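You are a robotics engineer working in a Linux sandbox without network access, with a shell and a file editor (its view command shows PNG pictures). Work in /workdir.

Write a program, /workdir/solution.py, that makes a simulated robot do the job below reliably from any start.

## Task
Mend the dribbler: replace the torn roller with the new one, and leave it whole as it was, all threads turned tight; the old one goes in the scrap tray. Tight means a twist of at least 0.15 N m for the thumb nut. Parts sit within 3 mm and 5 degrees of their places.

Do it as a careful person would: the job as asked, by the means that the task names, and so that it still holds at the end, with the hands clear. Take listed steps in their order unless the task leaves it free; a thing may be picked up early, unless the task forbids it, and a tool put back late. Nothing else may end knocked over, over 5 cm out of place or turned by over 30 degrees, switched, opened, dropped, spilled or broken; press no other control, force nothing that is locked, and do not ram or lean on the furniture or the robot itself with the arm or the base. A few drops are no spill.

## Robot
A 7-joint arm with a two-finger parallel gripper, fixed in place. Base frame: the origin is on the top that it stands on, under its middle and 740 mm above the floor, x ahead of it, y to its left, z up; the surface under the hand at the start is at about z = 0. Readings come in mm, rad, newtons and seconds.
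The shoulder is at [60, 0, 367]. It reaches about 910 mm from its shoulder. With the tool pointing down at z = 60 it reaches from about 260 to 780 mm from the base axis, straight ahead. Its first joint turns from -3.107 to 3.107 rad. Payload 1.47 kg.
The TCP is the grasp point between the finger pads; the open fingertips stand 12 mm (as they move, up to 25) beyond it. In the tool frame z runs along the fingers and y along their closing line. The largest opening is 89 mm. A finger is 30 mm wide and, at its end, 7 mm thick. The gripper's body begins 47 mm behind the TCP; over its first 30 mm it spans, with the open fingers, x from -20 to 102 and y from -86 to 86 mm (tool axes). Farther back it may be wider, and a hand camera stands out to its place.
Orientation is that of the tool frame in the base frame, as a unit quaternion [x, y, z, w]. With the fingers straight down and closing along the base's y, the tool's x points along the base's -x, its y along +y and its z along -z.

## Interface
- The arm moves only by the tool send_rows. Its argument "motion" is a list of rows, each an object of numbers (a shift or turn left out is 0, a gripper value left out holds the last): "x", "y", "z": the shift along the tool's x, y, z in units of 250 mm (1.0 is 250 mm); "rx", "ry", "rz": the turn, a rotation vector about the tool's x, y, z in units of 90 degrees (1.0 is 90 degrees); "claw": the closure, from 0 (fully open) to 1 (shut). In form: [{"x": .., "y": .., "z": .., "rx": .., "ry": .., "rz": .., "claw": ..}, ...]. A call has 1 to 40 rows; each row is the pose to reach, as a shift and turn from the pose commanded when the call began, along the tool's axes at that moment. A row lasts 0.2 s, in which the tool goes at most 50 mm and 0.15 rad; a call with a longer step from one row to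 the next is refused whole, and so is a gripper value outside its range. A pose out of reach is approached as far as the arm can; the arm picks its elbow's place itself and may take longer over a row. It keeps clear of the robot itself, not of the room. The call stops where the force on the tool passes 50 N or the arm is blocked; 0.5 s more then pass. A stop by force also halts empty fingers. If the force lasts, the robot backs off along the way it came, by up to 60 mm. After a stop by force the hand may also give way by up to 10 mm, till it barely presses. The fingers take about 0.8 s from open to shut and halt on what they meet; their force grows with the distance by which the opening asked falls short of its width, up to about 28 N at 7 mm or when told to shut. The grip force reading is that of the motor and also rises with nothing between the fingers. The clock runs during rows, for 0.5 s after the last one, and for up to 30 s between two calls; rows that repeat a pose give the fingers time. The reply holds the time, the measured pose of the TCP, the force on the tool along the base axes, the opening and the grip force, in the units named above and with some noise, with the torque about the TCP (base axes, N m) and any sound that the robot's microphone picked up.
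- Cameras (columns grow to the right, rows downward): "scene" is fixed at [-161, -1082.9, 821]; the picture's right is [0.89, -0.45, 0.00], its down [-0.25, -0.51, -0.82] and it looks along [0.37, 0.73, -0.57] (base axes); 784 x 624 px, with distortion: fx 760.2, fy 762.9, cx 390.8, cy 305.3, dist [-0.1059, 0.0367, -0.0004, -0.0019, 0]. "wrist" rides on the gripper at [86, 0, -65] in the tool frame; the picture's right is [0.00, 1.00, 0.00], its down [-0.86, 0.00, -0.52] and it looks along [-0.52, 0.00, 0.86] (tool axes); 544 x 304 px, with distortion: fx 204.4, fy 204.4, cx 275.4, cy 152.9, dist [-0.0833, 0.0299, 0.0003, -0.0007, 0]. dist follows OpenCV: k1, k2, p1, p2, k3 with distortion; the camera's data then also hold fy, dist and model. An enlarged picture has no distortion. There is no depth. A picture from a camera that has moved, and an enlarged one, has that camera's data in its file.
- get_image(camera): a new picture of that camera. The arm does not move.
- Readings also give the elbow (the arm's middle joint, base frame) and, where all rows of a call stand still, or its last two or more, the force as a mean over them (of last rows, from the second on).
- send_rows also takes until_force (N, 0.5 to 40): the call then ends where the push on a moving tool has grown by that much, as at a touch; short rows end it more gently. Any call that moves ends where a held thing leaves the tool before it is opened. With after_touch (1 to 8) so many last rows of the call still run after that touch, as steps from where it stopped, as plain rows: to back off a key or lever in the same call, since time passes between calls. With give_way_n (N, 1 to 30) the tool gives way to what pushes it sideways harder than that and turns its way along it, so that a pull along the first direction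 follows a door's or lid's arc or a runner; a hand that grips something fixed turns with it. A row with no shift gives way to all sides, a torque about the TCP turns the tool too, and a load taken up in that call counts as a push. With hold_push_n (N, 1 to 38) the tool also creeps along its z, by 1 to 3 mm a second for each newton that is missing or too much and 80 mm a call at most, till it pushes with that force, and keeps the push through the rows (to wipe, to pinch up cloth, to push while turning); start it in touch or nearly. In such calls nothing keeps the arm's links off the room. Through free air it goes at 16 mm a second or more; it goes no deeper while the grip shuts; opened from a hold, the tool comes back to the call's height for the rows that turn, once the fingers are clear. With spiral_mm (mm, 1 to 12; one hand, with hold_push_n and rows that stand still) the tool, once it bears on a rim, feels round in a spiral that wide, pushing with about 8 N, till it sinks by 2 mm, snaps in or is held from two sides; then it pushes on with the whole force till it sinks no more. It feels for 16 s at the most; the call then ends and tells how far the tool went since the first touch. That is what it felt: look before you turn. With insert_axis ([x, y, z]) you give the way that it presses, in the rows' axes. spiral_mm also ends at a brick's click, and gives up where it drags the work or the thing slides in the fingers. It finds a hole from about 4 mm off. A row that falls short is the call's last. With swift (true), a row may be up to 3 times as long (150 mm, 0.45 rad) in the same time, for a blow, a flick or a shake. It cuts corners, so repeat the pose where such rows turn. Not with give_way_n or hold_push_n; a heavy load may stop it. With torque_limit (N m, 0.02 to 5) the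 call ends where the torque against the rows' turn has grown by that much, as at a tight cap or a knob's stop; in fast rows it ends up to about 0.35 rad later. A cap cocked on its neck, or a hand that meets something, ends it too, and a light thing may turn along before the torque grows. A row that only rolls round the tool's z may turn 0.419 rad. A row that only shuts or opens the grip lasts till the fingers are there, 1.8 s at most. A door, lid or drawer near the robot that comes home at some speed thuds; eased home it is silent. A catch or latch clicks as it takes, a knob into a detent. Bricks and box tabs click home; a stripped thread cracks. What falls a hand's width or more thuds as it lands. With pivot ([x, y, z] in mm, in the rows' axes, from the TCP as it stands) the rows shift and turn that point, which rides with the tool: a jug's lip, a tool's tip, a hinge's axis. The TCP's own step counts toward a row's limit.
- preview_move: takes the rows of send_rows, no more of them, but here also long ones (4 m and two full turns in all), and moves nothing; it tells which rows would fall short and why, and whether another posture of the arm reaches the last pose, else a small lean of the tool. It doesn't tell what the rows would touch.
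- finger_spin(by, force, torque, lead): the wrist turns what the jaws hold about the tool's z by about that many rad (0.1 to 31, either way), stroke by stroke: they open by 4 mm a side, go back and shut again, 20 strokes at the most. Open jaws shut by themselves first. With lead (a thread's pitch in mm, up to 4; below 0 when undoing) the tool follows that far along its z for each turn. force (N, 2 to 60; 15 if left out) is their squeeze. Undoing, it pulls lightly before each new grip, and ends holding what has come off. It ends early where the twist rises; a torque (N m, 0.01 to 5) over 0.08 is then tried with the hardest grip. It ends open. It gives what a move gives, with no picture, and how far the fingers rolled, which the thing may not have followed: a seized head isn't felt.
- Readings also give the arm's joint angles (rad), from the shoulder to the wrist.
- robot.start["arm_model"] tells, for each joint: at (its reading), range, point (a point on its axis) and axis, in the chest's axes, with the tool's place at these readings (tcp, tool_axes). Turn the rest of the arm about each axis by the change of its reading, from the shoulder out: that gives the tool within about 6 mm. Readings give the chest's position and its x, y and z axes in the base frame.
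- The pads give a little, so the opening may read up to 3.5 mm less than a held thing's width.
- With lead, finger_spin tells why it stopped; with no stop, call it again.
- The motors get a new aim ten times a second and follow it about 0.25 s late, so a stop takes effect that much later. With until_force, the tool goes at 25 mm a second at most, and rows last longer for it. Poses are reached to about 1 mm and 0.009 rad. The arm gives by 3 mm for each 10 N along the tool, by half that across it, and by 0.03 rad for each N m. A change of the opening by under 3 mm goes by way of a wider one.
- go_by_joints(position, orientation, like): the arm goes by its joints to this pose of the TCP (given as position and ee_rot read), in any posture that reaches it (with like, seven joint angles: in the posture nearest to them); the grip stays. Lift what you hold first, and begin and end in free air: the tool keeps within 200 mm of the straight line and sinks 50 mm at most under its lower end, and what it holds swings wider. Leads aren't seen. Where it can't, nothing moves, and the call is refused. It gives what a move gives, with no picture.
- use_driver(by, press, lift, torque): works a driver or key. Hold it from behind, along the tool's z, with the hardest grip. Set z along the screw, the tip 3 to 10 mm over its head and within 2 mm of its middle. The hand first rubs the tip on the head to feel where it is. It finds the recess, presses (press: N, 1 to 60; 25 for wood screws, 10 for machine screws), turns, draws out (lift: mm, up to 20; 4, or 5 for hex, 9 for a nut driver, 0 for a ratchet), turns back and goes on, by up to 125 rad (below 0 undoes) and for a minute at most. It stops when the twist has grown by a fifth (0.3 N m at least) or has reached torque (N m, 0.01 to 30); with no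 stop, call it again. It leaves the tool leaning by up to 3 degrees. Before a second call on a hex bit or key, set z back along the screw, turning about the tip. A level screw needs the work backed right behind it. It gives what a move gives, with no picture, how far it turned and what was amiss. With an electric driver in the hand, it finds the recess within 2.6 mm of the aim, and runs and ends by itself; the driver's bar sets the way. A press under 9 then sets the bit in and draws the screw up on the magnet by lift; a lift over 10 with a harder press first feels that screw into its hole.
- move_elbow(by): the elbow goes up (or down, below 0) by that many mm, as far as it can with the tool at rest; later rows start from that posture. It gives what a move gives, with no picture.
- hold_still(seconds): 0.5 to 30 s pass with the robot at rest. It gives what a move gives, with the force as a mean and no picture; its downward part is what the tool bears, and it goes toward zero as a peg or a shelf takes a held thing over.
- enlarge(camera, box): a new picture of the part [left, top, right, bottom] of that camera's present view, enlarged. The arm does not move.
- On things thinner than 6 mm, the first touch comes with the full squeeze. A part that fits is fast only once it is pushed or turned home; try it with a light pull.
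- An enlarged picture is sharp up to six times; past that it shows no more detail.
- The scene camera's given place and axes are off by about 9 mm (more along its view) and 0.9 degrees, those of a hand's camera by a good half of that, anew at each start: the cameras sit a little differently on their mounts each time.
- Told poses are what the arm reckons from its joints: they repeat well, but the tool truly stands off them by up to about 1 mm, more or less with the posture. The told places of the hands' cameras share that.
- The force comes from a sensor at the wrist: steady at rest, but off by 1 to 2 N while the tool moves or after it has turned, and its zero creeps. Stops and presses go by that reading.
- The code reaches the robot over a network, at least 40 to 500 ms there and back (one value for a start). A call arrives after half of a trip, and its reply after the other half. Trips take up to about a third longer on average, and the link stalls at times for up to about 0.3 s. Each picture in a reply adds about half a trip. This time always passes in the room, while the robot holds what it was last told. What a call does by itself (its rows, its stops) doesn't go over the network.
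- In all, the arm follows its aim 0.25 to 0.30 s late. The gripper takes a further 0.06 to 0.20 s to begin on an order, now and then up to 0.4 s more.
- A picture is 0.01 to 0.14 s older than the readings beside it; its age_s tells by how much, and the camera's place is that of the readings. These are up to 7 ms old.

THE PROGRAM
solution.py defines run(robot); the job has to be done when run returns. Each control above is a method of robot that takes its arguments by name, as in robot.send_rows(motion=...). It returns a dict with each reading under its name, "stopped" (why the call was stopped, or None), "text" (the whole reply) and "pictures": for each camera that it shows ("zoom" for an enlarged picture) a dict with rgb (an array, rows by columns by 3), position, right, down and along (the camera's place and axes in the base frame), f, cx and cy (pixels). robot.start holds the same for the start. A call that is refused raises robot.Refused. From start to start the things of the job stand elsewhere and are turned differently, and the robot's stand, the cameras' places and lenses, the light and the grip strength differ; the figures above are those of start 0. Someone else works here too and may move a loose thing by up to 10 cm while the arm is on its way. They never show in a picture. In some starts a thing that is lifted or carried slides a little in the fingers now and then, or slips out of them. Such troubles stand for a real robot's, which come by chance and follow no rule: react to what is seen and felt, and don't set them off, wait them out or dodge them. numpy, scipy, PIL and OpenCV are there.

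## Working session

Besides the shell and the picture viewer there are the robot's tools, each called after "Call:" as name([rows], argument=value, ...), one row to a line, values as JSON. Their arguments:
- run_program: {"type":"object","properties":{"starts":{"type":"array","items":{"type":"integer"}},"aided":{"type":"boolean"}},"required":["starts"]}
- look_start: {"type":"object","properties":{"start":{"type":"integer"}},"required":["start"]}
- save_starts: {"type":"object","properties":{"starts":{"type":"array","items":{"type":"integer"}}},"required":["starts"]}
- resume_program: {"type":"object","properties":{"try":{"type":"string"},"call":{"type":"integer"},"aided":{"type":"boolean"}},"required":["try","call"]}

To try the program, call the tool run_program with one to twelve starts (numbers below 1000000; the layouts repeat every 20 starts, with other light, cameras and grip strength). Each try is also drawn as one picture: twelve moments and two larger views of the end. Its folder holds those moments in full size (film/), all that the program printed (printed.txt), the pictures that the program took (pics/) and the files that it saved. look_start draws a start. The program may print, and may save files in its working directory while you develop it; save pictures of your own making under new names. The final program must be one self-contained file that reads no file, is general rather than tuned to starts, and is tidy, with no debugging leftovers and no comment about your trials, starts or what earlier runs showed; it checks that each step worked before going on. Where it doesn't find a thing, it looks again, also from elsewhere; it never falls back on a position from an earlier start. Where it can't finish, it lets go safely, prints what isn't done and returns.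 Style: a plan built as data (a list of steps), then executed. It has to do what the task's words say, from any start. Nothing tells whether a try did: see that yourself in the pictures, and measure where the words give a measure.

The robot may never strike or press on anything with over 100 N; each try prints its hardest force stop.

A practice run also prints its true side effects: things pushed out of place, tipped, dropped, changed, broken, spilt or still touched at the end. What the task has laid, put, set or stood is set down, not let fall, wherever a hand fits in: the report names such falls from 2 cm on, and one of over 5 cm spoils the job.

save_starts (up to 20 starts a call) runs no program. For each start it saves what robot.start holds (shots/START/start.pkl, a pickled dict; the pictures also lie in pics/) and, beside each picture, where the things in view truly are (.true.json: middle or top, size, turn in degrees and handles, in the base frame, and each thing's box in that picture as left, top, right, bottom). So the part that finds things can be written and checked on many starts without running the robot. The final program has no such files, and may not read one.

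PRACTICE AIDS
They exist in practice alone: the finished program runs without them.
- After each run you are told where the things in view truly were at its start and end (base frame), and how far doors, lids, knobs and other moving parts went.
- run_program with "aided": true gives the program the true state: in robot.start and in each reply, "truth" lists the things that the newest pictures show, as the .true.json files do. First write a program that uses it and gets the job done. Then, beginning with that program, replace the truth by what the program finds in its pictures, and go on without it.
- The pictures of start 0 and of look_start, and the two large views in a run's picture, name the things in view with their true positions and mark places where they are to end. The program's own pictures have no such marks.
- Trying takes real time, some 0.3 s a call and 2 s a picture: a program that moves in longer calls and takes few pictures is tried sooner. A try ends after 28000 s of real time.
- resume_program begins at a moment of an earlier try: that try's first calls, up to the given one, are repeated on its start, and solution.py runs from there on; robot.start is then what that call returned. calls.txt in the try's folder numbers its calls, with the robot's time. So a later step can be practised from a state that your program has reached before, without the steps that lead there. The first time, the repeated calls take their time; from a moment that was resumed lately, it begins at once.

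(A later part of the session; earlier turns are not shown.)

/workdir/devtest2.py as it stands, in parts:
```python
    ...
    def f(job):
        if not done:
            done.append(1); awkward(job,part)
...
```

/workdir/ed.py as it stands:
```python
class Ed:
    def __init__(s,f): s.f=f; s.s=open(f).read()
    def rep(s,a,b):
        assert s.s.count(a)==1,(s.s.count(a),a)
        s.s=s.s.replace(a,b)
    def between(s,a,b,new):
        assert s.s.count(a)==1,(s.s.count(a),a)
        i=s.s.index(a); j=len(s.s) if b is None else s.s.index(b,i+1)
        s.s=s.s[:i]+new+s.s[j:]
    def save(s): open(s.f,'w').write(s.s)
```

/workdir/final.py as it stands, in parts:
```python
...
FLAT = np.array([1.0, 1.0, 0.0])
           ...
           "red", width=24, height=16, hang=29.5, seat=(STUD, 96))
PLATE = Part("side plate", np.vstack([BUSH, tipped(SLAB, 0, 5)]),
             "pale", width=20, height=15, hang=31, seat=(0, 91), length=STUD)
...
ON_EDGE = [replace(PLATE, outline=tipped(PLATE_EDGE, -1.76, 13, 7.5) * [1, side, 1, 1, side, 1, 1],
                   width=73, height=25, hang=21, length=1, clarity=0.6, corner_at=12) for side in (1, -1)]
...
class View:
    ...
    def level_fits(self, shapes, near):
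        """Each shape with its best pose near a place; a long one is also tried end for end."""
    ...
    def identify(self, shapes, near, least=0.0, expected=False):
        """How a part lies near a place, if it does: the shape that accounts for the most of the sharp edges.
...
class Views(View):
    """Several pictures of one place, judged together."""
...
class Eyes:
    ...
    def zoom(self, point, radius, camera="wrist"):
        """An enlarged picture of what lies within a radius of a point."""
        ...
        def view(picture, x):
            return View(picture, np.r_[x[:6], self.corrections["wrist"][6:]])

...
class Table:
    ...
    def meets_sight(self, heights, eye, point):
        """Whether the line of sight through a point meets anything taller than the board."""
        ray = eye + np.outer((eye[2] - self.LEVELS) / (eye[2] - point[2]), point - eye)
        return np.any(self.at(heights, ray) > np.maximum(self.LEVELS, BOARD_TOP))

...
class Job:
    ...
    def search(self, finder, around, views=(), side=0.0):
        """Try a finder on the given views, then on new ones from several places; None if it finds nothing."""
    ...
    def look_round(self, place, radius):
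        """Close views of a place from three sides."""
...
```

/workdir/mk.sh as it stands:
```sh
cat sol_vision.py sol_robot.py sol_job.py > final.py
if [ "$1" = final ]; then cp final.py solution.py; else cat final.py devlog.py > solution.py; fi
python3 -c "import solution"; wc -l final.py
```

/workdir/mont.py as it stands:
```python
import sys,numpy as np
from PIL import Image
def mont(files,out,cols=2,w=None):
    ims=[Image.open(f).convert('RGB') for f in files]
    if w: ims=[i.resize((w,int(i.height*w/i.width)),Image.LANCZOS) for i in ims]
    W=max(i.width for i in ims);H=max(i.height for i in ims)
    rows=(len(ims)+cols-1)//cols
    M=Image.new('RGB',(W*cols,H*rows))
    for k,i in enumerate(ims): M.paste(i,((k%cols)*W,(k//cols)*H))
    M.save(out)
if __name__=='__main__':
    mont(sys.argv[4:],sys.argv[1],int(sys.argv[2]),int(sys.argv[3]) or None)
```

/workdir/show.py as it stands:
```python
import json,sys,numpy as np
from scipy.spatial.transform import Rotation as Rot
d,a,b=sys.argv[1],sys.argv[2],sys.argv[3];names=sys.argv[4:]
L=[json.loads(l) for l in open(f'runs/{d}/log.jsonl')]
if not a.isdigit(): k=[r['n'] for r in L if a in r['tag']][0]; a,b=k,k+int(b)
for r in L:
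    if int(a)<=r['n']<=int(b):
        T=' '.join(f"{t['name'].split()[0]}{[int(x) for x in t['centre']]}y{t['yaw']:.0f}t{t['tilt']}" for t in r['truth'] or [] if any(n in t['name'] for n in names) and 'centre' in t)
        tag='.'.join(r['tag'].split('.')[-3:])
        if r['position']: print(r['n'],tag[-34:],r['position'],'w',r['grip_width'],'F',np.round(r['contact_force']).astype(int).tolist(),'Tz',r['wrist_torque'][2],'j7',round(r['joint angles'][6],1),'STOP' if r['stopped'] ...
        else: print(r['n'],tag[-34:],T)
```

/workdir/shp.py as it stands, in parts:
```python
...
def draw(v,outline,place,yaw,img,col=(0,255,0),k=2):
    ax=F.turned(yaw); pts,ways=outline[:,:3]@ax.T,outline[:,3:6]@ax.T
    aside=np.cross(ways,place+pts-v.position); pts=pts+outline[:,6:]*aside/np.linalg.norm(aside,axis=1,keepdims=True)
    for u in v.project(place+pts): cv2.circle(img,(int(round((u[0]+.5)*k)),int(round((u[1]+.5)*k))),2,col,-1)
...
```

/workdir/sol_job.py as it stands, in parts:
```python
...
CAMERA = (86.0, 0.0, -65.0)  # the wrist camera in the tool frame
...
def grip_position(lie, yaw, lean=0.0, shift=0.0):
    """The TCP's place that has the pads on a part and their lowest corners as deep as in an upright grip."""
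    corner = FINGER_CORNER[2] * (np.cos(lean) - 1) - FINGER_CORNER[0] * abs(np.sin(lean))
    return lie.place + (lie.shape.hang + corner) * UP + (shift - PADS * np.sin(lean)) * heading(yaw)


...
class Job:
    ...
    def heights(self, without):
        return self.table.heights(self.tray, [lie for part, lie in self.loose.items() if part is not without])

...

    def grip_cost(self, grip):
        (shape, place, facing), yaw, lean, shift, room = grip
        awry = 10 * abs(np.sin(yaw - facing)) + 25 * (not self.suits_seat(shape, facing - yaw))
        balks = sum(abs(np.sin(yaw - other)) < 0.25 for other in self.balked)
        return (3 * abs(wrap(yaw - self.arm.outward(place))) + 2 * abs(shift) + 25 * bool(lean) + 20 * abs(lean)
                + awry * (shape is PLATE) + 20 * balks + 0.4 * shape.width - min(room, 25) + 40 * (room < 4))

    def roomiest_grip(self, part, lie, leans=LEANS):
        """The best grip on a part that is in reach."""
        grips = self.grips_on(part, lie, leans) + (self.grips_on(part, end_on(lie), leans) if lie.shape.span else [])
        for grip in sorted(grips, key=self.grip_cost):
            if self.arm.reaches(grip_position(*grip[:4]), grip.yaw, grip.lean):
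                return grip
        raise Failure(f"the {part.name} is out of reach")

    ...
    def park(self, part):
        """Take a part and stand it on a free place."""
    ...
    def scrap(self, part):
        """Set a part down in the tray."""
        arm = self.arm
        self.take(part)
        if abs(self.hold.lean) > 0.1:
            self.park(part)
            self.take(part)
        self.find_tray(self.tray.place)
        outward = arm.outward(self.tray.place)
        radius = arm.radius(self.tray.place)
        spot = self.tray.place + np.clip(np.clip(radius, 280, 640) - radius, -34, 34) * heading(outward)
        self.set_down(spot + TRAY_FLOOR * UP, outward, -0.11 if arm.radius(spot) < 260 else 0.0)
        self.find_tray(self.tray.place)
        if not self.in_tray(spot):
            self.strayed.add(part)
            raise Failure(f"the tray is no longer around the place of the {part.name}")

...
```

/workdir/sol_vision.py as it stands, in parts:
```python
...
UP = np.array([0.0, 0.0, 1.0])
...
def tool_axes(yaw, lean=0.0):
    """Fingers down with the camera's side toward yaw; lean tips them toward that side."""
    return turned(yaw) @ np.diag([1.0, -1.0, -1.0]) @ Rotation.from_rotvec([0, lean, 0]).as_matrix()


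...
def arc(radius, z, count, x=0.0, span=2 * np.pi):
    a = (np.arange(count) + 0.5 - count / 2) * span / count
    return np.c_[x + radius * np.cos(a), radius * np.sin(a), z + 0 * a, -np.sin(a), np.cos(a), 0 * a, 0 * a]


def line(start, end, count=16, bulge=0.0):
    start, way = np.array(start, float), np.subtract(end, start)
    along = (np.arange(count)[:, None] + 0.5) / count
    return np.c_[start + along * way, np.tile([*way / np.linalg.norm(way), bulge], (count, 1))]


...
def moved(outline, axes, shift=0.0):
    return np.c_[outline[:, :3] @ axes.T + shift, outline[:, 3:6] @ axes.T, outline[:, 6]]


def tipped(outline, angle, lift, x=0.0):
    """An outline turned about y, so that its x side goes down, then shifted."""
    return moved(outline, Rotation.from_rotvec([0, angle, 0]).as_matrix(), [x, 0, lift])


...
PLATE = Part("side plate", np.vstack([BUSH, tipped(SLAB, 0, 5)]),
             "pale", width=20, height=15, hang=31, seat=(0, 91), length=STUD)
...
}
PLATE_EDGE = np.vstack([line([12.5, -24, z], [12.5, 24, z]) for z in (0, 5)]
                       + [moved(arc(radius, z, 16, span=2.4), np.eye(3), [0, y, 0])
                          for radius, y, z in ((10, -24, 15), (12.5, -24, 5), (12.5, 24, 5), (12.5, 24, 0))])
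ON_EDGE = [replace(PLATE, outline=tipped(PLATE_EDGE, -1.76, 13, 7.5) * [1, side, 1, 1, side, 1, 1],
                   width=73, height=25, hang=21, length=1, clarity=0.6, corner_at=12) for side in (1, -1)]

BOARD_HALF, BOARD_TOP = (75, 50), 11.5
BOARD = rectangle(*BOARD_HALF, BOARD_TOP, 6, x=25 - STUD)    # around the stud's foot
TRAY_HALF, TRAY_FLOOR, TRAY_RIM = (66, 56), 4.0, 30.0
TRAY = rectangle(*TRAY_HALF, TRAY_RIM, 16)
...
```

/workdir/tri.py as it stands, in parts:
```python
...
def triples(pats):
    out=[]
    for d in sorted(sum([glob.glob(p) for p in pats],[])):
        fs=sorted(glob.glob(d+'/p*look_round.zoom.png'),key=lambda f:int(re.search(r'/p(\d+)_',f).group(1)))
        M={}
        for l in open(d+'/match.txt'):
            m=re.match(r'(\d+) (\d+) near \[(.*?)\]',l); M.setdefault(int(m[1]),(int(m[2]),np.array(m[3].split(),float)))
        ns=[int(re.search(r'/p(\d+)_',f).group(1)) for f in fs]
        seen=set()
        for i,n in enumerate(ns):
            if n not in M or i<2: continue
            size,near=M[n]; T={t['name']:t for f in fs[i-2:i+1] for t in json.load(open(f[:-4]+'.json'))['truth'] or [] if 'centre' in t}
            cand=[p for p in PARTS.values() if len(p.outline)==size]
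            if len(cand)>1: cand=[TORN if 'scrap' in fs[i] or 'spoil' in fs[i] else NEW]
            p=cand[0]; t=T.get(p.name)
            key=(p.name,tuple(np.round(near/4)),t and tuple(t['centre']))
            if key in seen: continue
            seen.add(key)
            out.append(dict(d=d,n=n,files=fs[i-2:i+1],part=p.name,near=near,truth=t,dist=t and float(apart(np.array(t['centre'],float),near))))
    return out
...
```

```bash
cd /workdir; python3 show.py 034_start560 488 504 side | cut -c1-170;  python3 show.py 034_start571 210 226 torn | cut -c1-170; grep -E "^(21[0-9]|22[0-9]) " runs/034_start571/match.txt | cut -c1-100 | tail -12; python3 show.py 034_start571 684 696 torn | cut -c1-170;  pk(){ ls runs/$1/p*png | awk -F/ -v a=$2 -v b=$3 '{n=substr($3,2); sub(/_.*/,"",n); if(n+0>=a&&n+0<=b) print}'; }; python3 mont.py m.png 3 520 $(pk 034_start571 205 219)  $(pk 034_start571 640 654) $(pk 034_start571 686 692)
```

```text
488 _e.true_of.rest [98.2, -466.9, 154.8] w 59.9 F [-1, 0, 0] Tz 0.01 j7 2.2  side[111, -474, 13]y-45t90 
489 turn_over.tip.travel [101.6, -475.3, 155.6] w 88.8 F [0, 0, 0] Tz 0.01 j7 -0.1  side[111, -474, 13]y-45t90 
490 turn_over.tip.travel [103.7, -479.4, 155.7] w 88.8 F [0, 0, 0] Tz -0.01 j7 -1.6  side[111, -474, 13]y-45t90 
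491 take_loose.turn_over.tip [104.1, -479.6, 155.6] w 88.8 F [0, 0, 1] Tz -0.06 j7 -2.1  side[111, -474, 13]y-45t90 
492 turn_over.tip.to_height [104.0, -480.2, 60.5] w 88.8 F [0, 0, 1] Tz -0.04 j7 -2.2  side[111, -474, 13]y-45t90 
493 tip.feel_to.to_height [103.3, -479.7, 19.9] w 88.8 F [0, 0, 0] Tz -0.01 j7 -2.2  side[111, -474, 13]y-45t90 
494 turn_over.tip.shift [103.4, -479.6, 21.9] w 88.8 F [0, 0, 0] Tz -0.01 j7 -2.2  side[111, -474, 13]y-45t90 
495 turn_over.tip.grip [103.5, -479.6, 22.2] w 72.8 F [0, 1, 3] Tz 0.0 j7 -2.2  side[111, -473, 12]y-45t91 
496 turn_over.tip.to_height [103.0, -479.6, 56.1] w 72.8 F [0, 0, 0] Tz 0.02 j7 -2.2  side[110, -473, 46]y-45t91 
497 take_loose.turn_over.tip [103.5, -479.7, 55.8] w 72.8 F [0, 0, -2] Tz -0.02 j7 -0.8  side[97, -487, 46]y-45t179 
498 tip.feel_to.to_height [104.0, -479.4, 23.3] w 72.8 F [0, 0, 1] Tz -0.02 j7 -0.7 STOP side[97, -487, 13]y-45t179 
499 turn_over.tip.open [104.0, -479.4, 23.3] w 88.8 F [0, 0, 0] Tz 0.0 j7 -0.7  side[100, -489, 5]y-45t169 
500 turn_over.tip.to_height [104.2, -479.3, 155.1] w 88.8 F [0, 0, 0] Tz 0.01 j7 -1.1  side[100, -489, 5]y-45t169 
501 take_loose.turn_over.tip [103.7, -479.5, 155.0] w 88.8 F [0, 0, 0] Tz 0.0 j7 -1.7  side[100, -489, 5]y-45t169 
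502 look_round.travel.right_elbow [104.0, -479.7, 155.2] w 88.8 F [0, 0, 0] Tz 0.0 j7 -2.0  side[100, -489, 5]y-45t169 
503 examine.look_round.travel [105.5, -478.9, 154.9] w 59.6 F [0, 0, 1] Tz 0.0 j7 -1.7  side[100, -489, 5]y-45t169 
504 examine.look_round.zoom side[100, -489, 5]y-45t169
210 examine.look_round.travel [300.5, -205.4, 154.8] w 59.5 F [0, 0, 0] Tz -0.01 j7 2.0  torn[298, -196, 10]y-139t90 
211 examine.look_round.zoom torn[298, -196, 10]y-139t90
212 _e.true_of.rest [300.5, -205.4, 154.8] w 59.5 F [0, 0, 0] Tz 0.0 j7 2.0  torn[298, -196, 10]y-139t90 
213 _a.approach.travel [294.1, -202.7, 154.4] w 71.5 F [0, 0, 0] Tz -0.01 j7 -0.4  torn[298, -196, 10]y-139t90 
214 _a.approach.travel [291.0, -201.4, 154.5] w 71.5 F [0, 0, 0] Tz -0.01 j7 -1.3  torn[298, -196, 10]y-139t90 
215 approach.sight.zoom torn[298, -196, 10]y-139t90
216 take_loose._a.approach [286.1, -206.3, 61.8] w 71.5 F [1, 0, 0] Tz 0.0 j7 -1.8  torn[298, -196, 10]y-139t90 
217 approach.sight.zoom torn[298, -196, 10]y-139t90
218 look_round.travel.to_height [285.5, -206.0, 155.1] w 71.5 F [0, 0, 0] Tz 0.0 j7 -1.3  torn[298, -196, 10]y-139t90 
219 examine.look_round.travel [288.6, -205.4, 155.1] w 59.5 F [0, 0, 0] Tz 0.0 j7 -1.8  torn[298, -196, 10]y-139t90 
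220 examine.look_round.zoom torn[298, -196, 10]y-139t90
221 examine.look_round.travel [288.2, -205.4, 155.0] w 59.5 F [0, 0, 0] Tz -0.01 j7 0.1  torn[298, -196, 10]y-139t90 
222 examine.look_round.zoom torn[298, -196, 10]y-139t90
223 examine.look_round.travel [288.1, -205.5, 154.6] w 59.5 F [0, 0, 0] Tz 0.0 j7 2.0  torn[298, -196, 10]y-139t90 
224 examine.look_round.zoom torn[298, -196, 10]y-139t90
225 _e.true_of.rest [288.2, -205.6, 154.6] w 59.5 F [0, 0, 0] Tz 0.01 j7 2.0  torn[298, -196, 10]y-139t90 
226 _a.approach.travel [290.5, -202.5, 154.8] w 71.5 F [0, 0, 0] Tz 0.0 j7 -0.4  torn[298, -196, 10]y-139t90 
211 80 near [ 292.4 -213.6    0. ] d [0. 0.] yaw 0.0 q 0.12
211 134 near [ 300.4 -205.3    0. ] d [-9.5 16.6] yaw 311.2 q 0.63
211 134 near [ 290.9 -188.7    0. ] d [-0.  0.] yaw 311.1 q 0.59
211 134 near [ 310.7 -211.3    0. ] d [-6.7  7.5] yaw 491.0 q 0.59
215 134 near [ 297.4 -196.2    0. ] d [-5.4 -4.4] yaw 581.1 q 0.47
217 134 near [ 292.  -200.6    0. ] d [-3.8 -4.7] yaw 581.5 q 0.40
224 80 near [ 288.2 -205.3    0. ] d [-17.5   7.5] yaw 0.0 q 0.12
224 80 near [ 270.8 -197.8    0. ] d [0. 0.] yaw 0.0 q 0.12
224 134 near [ 288.2 -205.3    0. ] d [ 2.7 16.6] yaw 311.0 q 0.64
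224 134 near [ 290.9 -188.7    0. ] d [-0.2  0.1] yaw 311.1 q 0.62
224 134 near [ 310.6 -211.3    0. ] d [-6.7  7.7] yaw 491.2 q 0.61
228 134 near [ 297.3 -196.1    0. ] d [-5.3 -4.8] yaw 401.1 q 0.46
684 examine.look_round.zoom torn[298, -196, 10]y-139t90
685 _e.true_of.rest [299.7, -205.1, 154.8] w 60.0 F [0, 0, 0] Tz 0.01 j7 1.9  torn[298, -196, 10]y-139t90 
686 _a.approach.travel [290.5, -188.3, 154.4] w 36.0 F [0, 1, 0] Tz -0.03 j7 0.1  torn[298, -196, 10]y-139t90 
687 approach.sight.zoom torn[298, -196, 10]y-139t90
688 take_loose._a.approach [291.2, -188.2, 61.7] w 36.0 F [0, 0, 0] Tz 0.01 j7 0.3  torn[298, -196, 10]y-139t90 
689 approach.sight.zoom torn[298, -196, 10]y-139t90
690 take_loose._a.approach [291.2, -188.1, 61.9] w 36.0 F [0, 0, 0] Tz 0.0 j7 0.3  torn[298, -196, 10]y-139t90 
691 close_on.feel_to.to_height [290.8, -187.5, 28.0] w 36.0 F [-1, 2, 6] Tz 0.0 j7 0.4  torn[298, -196, 10]y-139t90 
692 take_loose.close_on.grip [292.2, -188.0, 28.8] w 22.8 F [0, 0, 1] Tz 0.0 j7 0.4 STOP torn[298, -196, 10]y-139t90 
693 recover.open [292.5, -188.3, 28.7] w 35.2 F [0, 0, 0] Tz 0.0 j7 0.4  torn[298, -196, 10]y-139t90 
694 recover.to_height [292.1, -188.4, 155.1] w 35.2 F [0, -1, 0] Tz 0.0 j7 0.1  torn[298, -196, 10]y-139t90 
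695 examine.look_round.travel [291.0, -188.5, 155.2] w 60.0 F [0, 0, 0] Tz 0.0 j7 -2.0  torn[298, -196, 10]y-139t90 
696 examine.look_round.zoom torn[298, -196, 10]y-139t90
```

View /workdir/m.png

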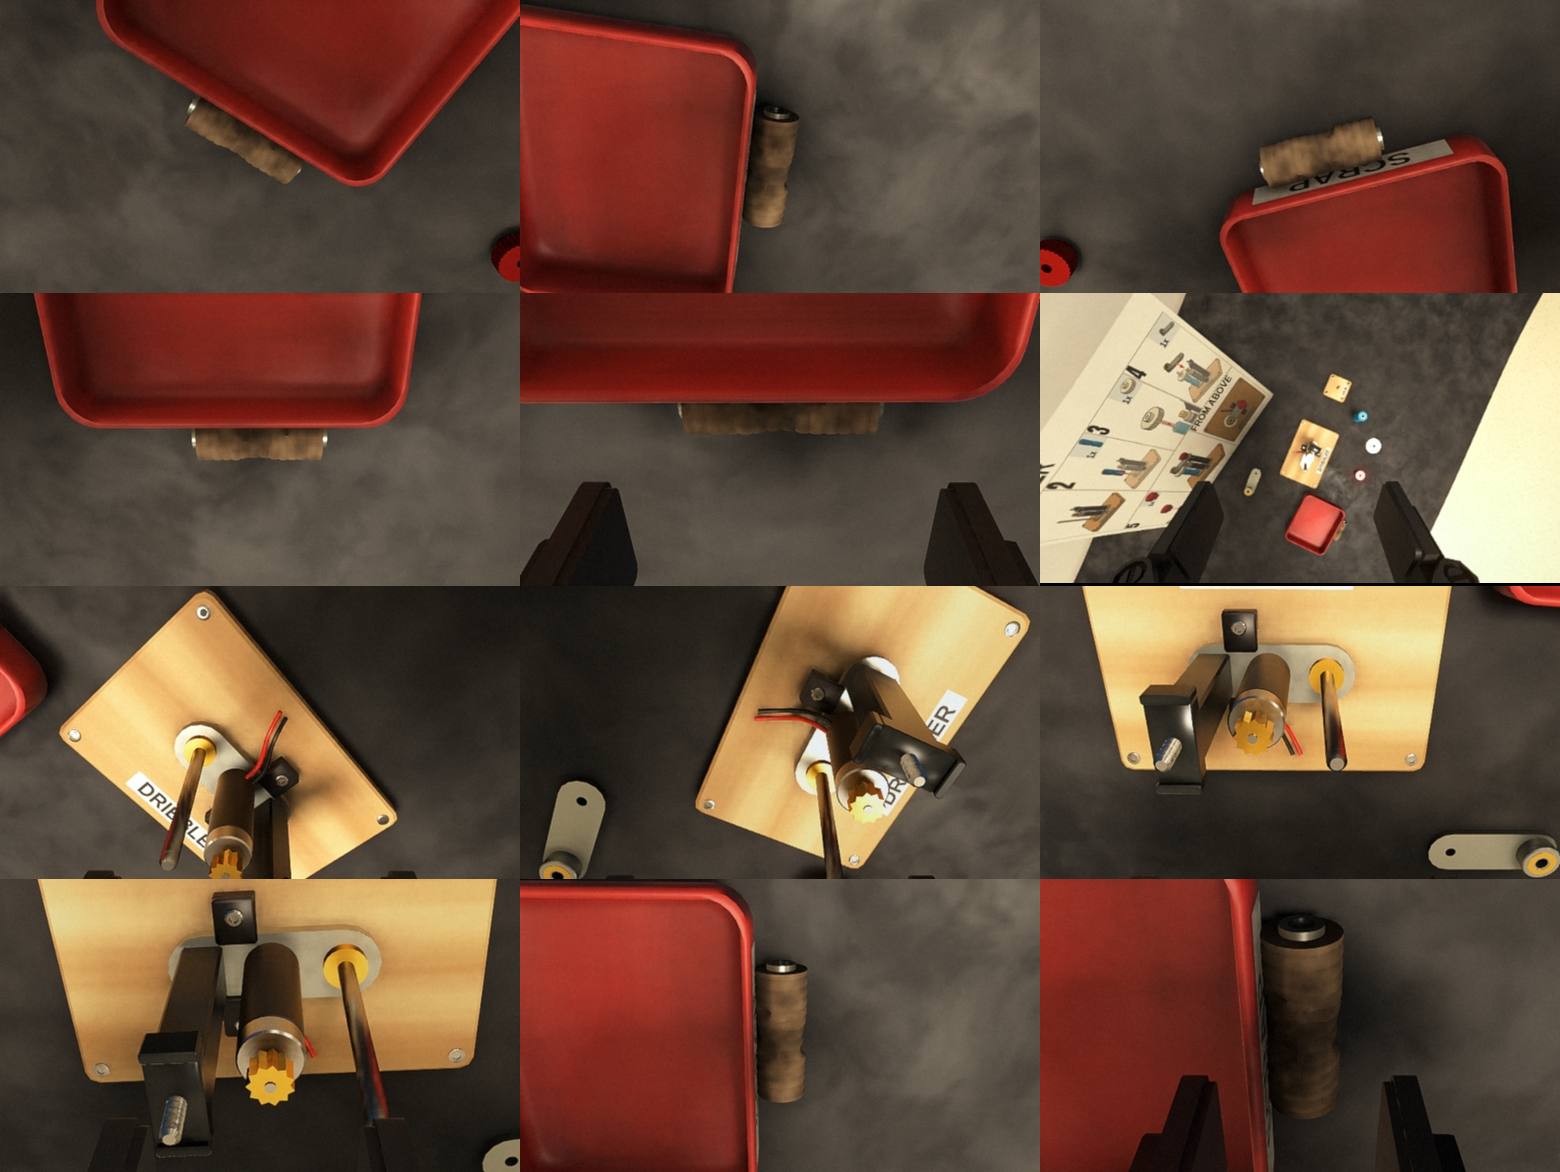

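```bash
cd /workdir; cat > edg.py <<'E'
import glob,re,numpy as np,cv2
from final import *
from shp import view,draw
ims=[]
for d,n in (('034_start560',488),('034_start574',434),('034_start565',490),('033_start510',175)):
    fs=[f for f in sorted(glob.glob(f'runs/{d}/p*look_round.zoom.png')) if int(re.search(r'/p(\d+)_',f)[1])<n][-3:]
    c=np.array(view(fs[-1])[1]['side plate']['centre'],float)
    V=Views([view(f)[0] for f in fs]); shapes=ON_EDGE
    print(d,[(shapes.index(s),round(float(f.score),2),round(f.yaw%6.283,2)) for s,f in V.level_fits(shapes,c*FLAT+[5,-4,0])])
    l=V.identify(shapes,c*FLAT+[5,-4,0],0.6); print(l and (shapes.index(l.shape),np.round(l.place-c,1),l.yaw))
    if l:
      for v in V.views:
        img=cv2.resize(v.picture['rgb'][:,:,::-1],None,fx=2,fy=2); draw(v,l.shape.outline,l.place,l.yaw,img,k=2); h,w=img.shape[:2]; ims.append(cv2.resize(img[h//6:-h//6,w//4:-w//4],(520,390)))
cv2.imwrite('m.png',np.vstack([np.hstack(ims[i:i+3]) for i in range(0,len(ims),3)]))
E
time python3 edg.py
```

```text
034_start560 [(0, 0.65, np.float64(3.91)), (0, 0.63, np.float64(0.78)), (1, 0.69, np.float64(0.79)), (1, 0.58, np.float64(3.93))]
(1, array([ -6.3,  -4.6, -13. ]), np.float64(0.78597640063138))
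034_start574 [(0, 0.65, np.float64(2.19)), (0, 0.67, np.float64(5.32)), (1, 0.69, np.float64(2.19)), (1, 0.62, np.float64(5.34))]
(1, array([  4. ,  -6.4, -13. ]), np.float64(2.1928313069812027))
034_start565 [(0, 0.68, np.float64(4.2)), (0, 0.6, np.float64(1.06)), (1, 0.65, np.float64(1.06)), (1, 0.67, np.float64(4.21))]
(0, array([ -1. ,  -1.5, -13. ]), np.float64(4.201333241000638))
033_start510 [(0, 0.72, np.float64(5.16)), (0, 0.6, np.float64(1.99)), (1, 0.72, np.float64(2.03)), (1, 0.64, np.float64(5.18))]
(1, array([  0.1,  -0.5, -12. ]), np.float64(2.026272207327441))
real	0m28.677s
user	0m28.473s
sys	0m0.388s
```

View /workdir/m.png

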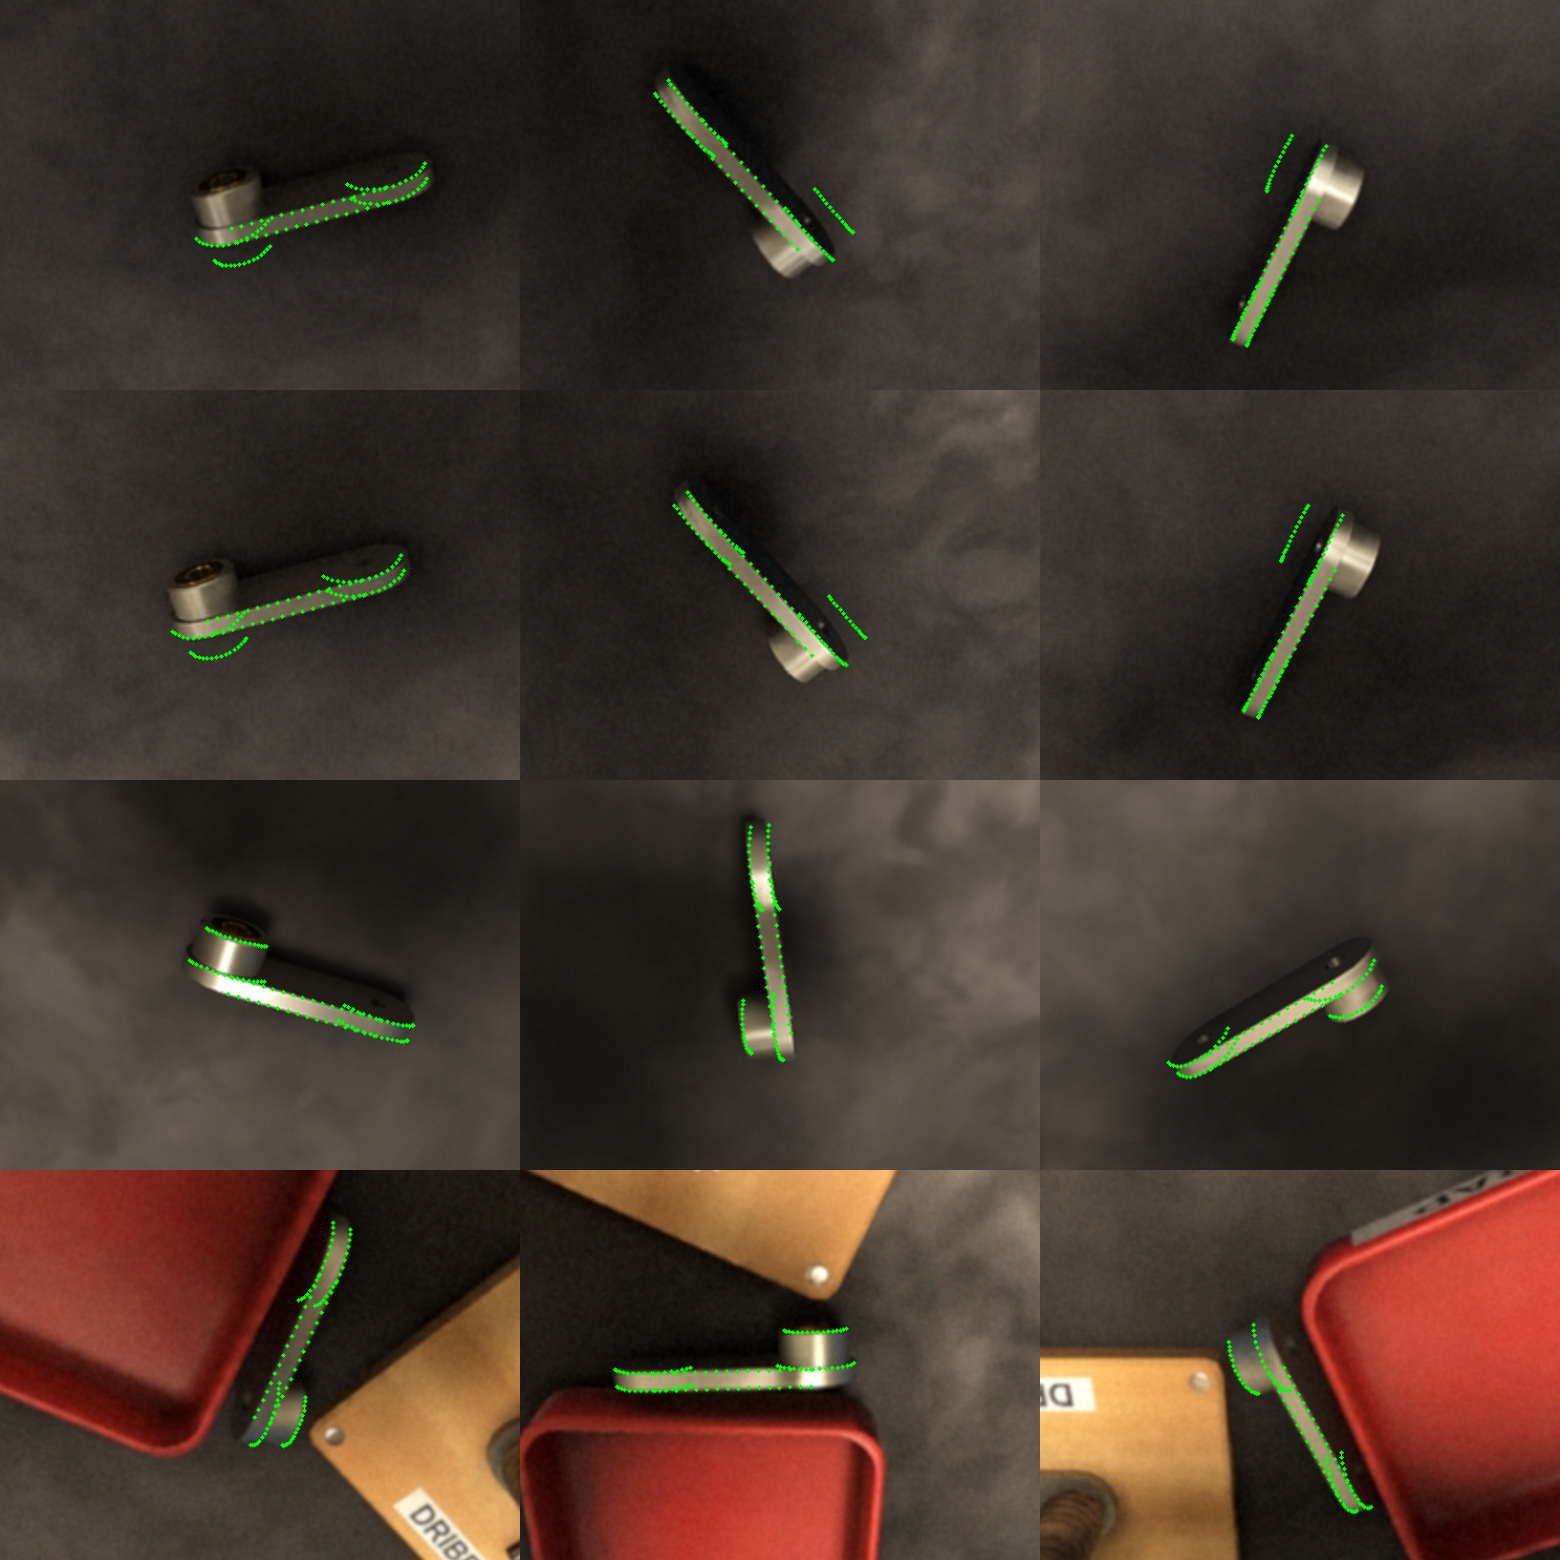

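```bash
cd /workdir; cat > e21.py <<'E'
from ed import Ed
v=Ed('sol_vision.py')
v.between('PLATE_EDGE = ','BOARD_HALF, BOARD_TOP','''PLATE_EDGE = np.vstack([line([12.5, -24, z], [12.5, 24, z]) for z in (0, 5)]
                       + [line([0, -24, 7], [0, -24, 14], 8, bulge) for bulge in (10, -10)]
                       + [moved(arc(radius, z, count, span=2.4), np.eye(3), [0, y, 0])
                          for radius, y, z, count in ((10, -24, 15, 20), (12.5, -24, 0, 10), (12.5, 24, 0, 10))])
ON_EDGE = [replace(PLATE, outline=tipped(PLATE_EDGE, -angle, 13, 7.5) * [1, side, 1, 1, side, 1, 1],
                   width=73, height=25, hang=21, length=1, clarity=0.55, corner_at=12)
           for angle in (1.57, 1.76) for side in (1, -1)]

''')
v.save()
j=Ed('sol_job.py')
j.rep('''    def grip_cost(self, grip):
        (shape, place, facing), yaw, lean, shift, room = grip
''','''    def grip_cost(self, grip, heights):
        (shape, place, facing), yaw, lean, shift, room = grip
        camera = grip_position(*grip[:4]) + tool_axes(yaw, lean) @ CAMERA + 35 * UP
        hidden = self.table.meets_sight(heights, camera, place + shape.height / 2 * UP)
''')
j.rep("+ awry * (shape is PLATE) + 20 * balks + 0.4 * shape.width - min(room, 25) + 40 * (room < 4))","+ awry * (shape is PLATE) + 20 * (balks + hidden) + 0.4 * shape.width - min(room, 25) + 40 * (room < 4))")
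j.rep('''        for grip in sorted(grips, key=self.grip_cost):
''','''        heights = self.heights(part)
        for grip in sorted(grips, key=lambda grip: self.grip_cost(grip, heights)):
''')
j.rep("        if abs(self.hold.lean) > 0.1:\n            self.park(part)","        if abs(self.hold.lean) > 0.1 or self.hold.shape is not part:\n            self.park(part)")
j.save()
E
python3 e21.py; sh mk.sh; sed -i "s/('033_start510',175))/('033_start510',175),('033_start551',766))/" edg.py; time python3 edg.py | sed 's/np.float64//g'; python3 show.py 034_start571 623 660 torn | cut -c1-150 | grep -v "look_round.zoom"
```

```text
1555 final.py
034_start560 [(0, 0.83, (3.92)), (0, 0.46, (0.78)), (1, 0.49, (3.92)), (1, 0.46, (0.78)), (2, 0.71, (3.91)), (2, 0.49, (0.79)), (3, 0.47, (3.92)), (3, 0.44, (0.78))]
(0, array([  0.2,  -0.1, -13. ]), (3.9221403661478074))
034_start574 [(0, 0.82, (5.33)), (0, 0.49, (2.19)), (1, 0.49, (5.33)), (1, 0.45, (2.19)), (2, 0.7, (5.32)), (2, 0.5, (2.19)), (3, 0.5, (5.33)), (3, 0.46, (2.19))]
(0, array([  0.3,   0.5, -13. ]), (5.332160639476015))
034_start565 [(0, 0.79, (4.2)), (0, 0.47, (1.06)), (1, 0.48, (4.21)), (1, 0.47, (1.06)), (2, 0.65, (4.19)), (2, 0.44, (1.06)), (3, 0.5, (4.2)), (3, 0.45, (1.06))]
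(0, array([ -0.1,   0.5, -13. ]), (4.202313887149378))
033_start510 [(0, 0.55, (5.16)), (0, 0.46, (1.95)), (1, 0.67, (2.02)), (1, 0.48, (5.16)), (2, 0.57, (5.17)), (2, 0.45, (2.03)), (3, 0.74, (2.03)), (3, 0.47, (5.17))]
(3, array([  0.4,  -0.2, -12. ]), (2.030500923197758))
033_start551 [(0, 0.66, (1.47)), (0, 0.43, (4.62)), (1, 0.49, (1.46)), (1, 0.43, (4.62)), (2, 0.76, (1.47)), (2, 0.44, (4.61)), (3, 0.49, (1.47)), (3, 0.46, (4.61))]
(2, array([ -0.5,  -0.1, -12. ]), (1.4667412842511582))
623 _e.true_of.rest [287.6, -205.1, 155.0] w 60.0 F [0, 0, 0] Tz 0.0 j7 2.1  torn[298, -196, 10]y-139t90 
624 _a.approach.travel [290.3, -202.6, 154.5] w 72.0 F [0, 0, 0] Tz -0.01 j7 -0.4  torn[298, -196, 10]y-139t90 
625 _a.approach.travel [291.5, -201.1, 154.8] w 72.0 F [0, 0, 0] Tz -0.01 j7 -1.2  torn[298, -196, 10]y-139t90 
626 approach.sight.zoom torn[298, -196, 10]y-139t90
627 take_loose._a.approach [285.5, -205.8, 61.6] w 72.0 F [0, 0, 0] Tz 0.0 j7 -2.0  torn[298, -196, 10]y-139t90 
628 approach.sight.zoom torn[298, -196, 10]y-139t90
629 look_round.travel.to_height [285.2, -205.6, 154.2] w 72.0 F [0, 0, 0] Tz 0.0 j7 -1.2  torn[298, -196, 10]y-139t90 
630 examine.look_round.travel [286.3, -203.5, 154.2] w 60.0 F [0, 0, 0] Tz 0.01 j7 -1.6  torn[298, -196, 10]y-139t90 
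632 look_round.travel.right_elbow [286.5, -203.8, 154.4] w 60.0 F [0, 0, 0] Tz 0.01 j7 -1.8  torn[298, -196, 10]y-139t90 
633 examine.look_round.travel [286.7, -204.0, 154.6] w 60.0 F [0, 0, 0] Tz 0.01 j7 0.1  torn[298, -196, 10]y-139t90 
635 examine.look_round.travel [286.8, -203.7, 154.5] w 60.0 F [0, 0, 0] Tz 0.01 j7 2.0  torn[298, -196, 10]y-139t90 
637 new_things.overview.travel [529.2, -189.5, 398.8] w 88.8 F [0, 0, 0] Tz 0.02 j7 -0.0  torn[298, -196, 10]y-139t90 
638 new_things.overview.rest [529.0, -189.3, 399.8] w 88.8 F [0, 0, 0] Tz 0.0 j7 -0.0  torn[298, -196, 10]y-139t90 
639 new_things.overview.look torn[298, -196, 10]y-139t90
640 new_things.overview.travel [529.5, -189.6, 399.7] w 88.8 F [0, 0, 0] Tz 0.0 j7 0.0  torn[298, -196, 10]y-139t90 
641 new_things.overview.rest [529.5, -189.6, 399.6] w 88.8 F [0, 0, 0] Tz 0.03 j7 0.0  torn[298, -196, 10]y-139t90 
642 new_things.overview.look torn[298, -196, 10]y-139t90
643 examine.look_round.travel [518.1, -168.1, 154.0] w 60.0 F [0, 0, 0] Tz 0.0 j7 -2.1  torn[298, -196, 10]y-139t90 
645 examine.look_round.travel [518.3, -168.6, 154.9] w 60.0 F [0, 0, 0] Tz -0.01 j7 -0.2  torn[298, -196, 10]y-139t90 
647 examine.look_round.travel [518.6, -168.7, 154.3] w 60.0 F [0, 0, 0] Tz 0.0 j7 1.6  torn[298, -196, 10]y-139t90 
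649 _e.true_of.rest [518.7, -168.7, 154.3] w 60.0 F [0, 0, 0] Tz 0.01 j7 1.6  torn[298, -196, 10]y-139t90 
650 approach.travel.right_elbow [518.4, -168.7, 154.4] w 60.0 F [0, 0, 0] Tz 0.01 j7 1.7  torn[298, -196, 10]y-139t90 
651 _a.approach.travel [501.4, -207.8, 154.1] w 36.0 F [0, 0, 0] Tz 0.01 j7 1.7  torn[298, -196, 10]y-139t90 
652 approach.sight.zoom torn[298, -196, 10]y-139t90
653 take_loose._a.approach [505.6, -203.5, 128.3] w 35.5 F [0, 0, 0] Tz -0.01 j7 1.6 STOP torn[298, -196, 10]y-139t90 
654 recover.open [504.8, -202.9, 127.6] w 48.0 F [0, 0, 0] Tz -0.01 j7 1.6  torn[298, -196, 10]y-139t90 
655 recover.to_height [504.4, -203.0, 154.4] w 48.0 F [0, 0, 0] Tz -0.01 j7 1.7  torn[298, -196, 10]y-139t90 
656 look_round.travel.right_elbow [504.4, -203.3, 154.3] w 48.0 F [0, 0, 0] Tz 0.0 j7 1.8  torn[298, -196, 10]y-139t90 
657 examine.look_round.travel [510.4, -196.9, 154.9] w 60.0 F [0, 0, 0] Tz -0.01 j7 -0.6  torn[298, -196, 10]y-139t90 
658 examine.look_round.travel [513.1, -193.7, 154.4] w 60.0 F [0, 0, 0] Tz 0.0 j7 -2.0  torn[298, -196, 10]y-139t90 
660 examine.look_round.travel [513.1, -193.6, 154.4] w 60.0 F [1, 0, 0] Tz -0.01 j7 -0.1  torn[298, -196, 10]y-139t90 
real	1m7.991s
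user	1m7.235s
sys	0m0.746s
```

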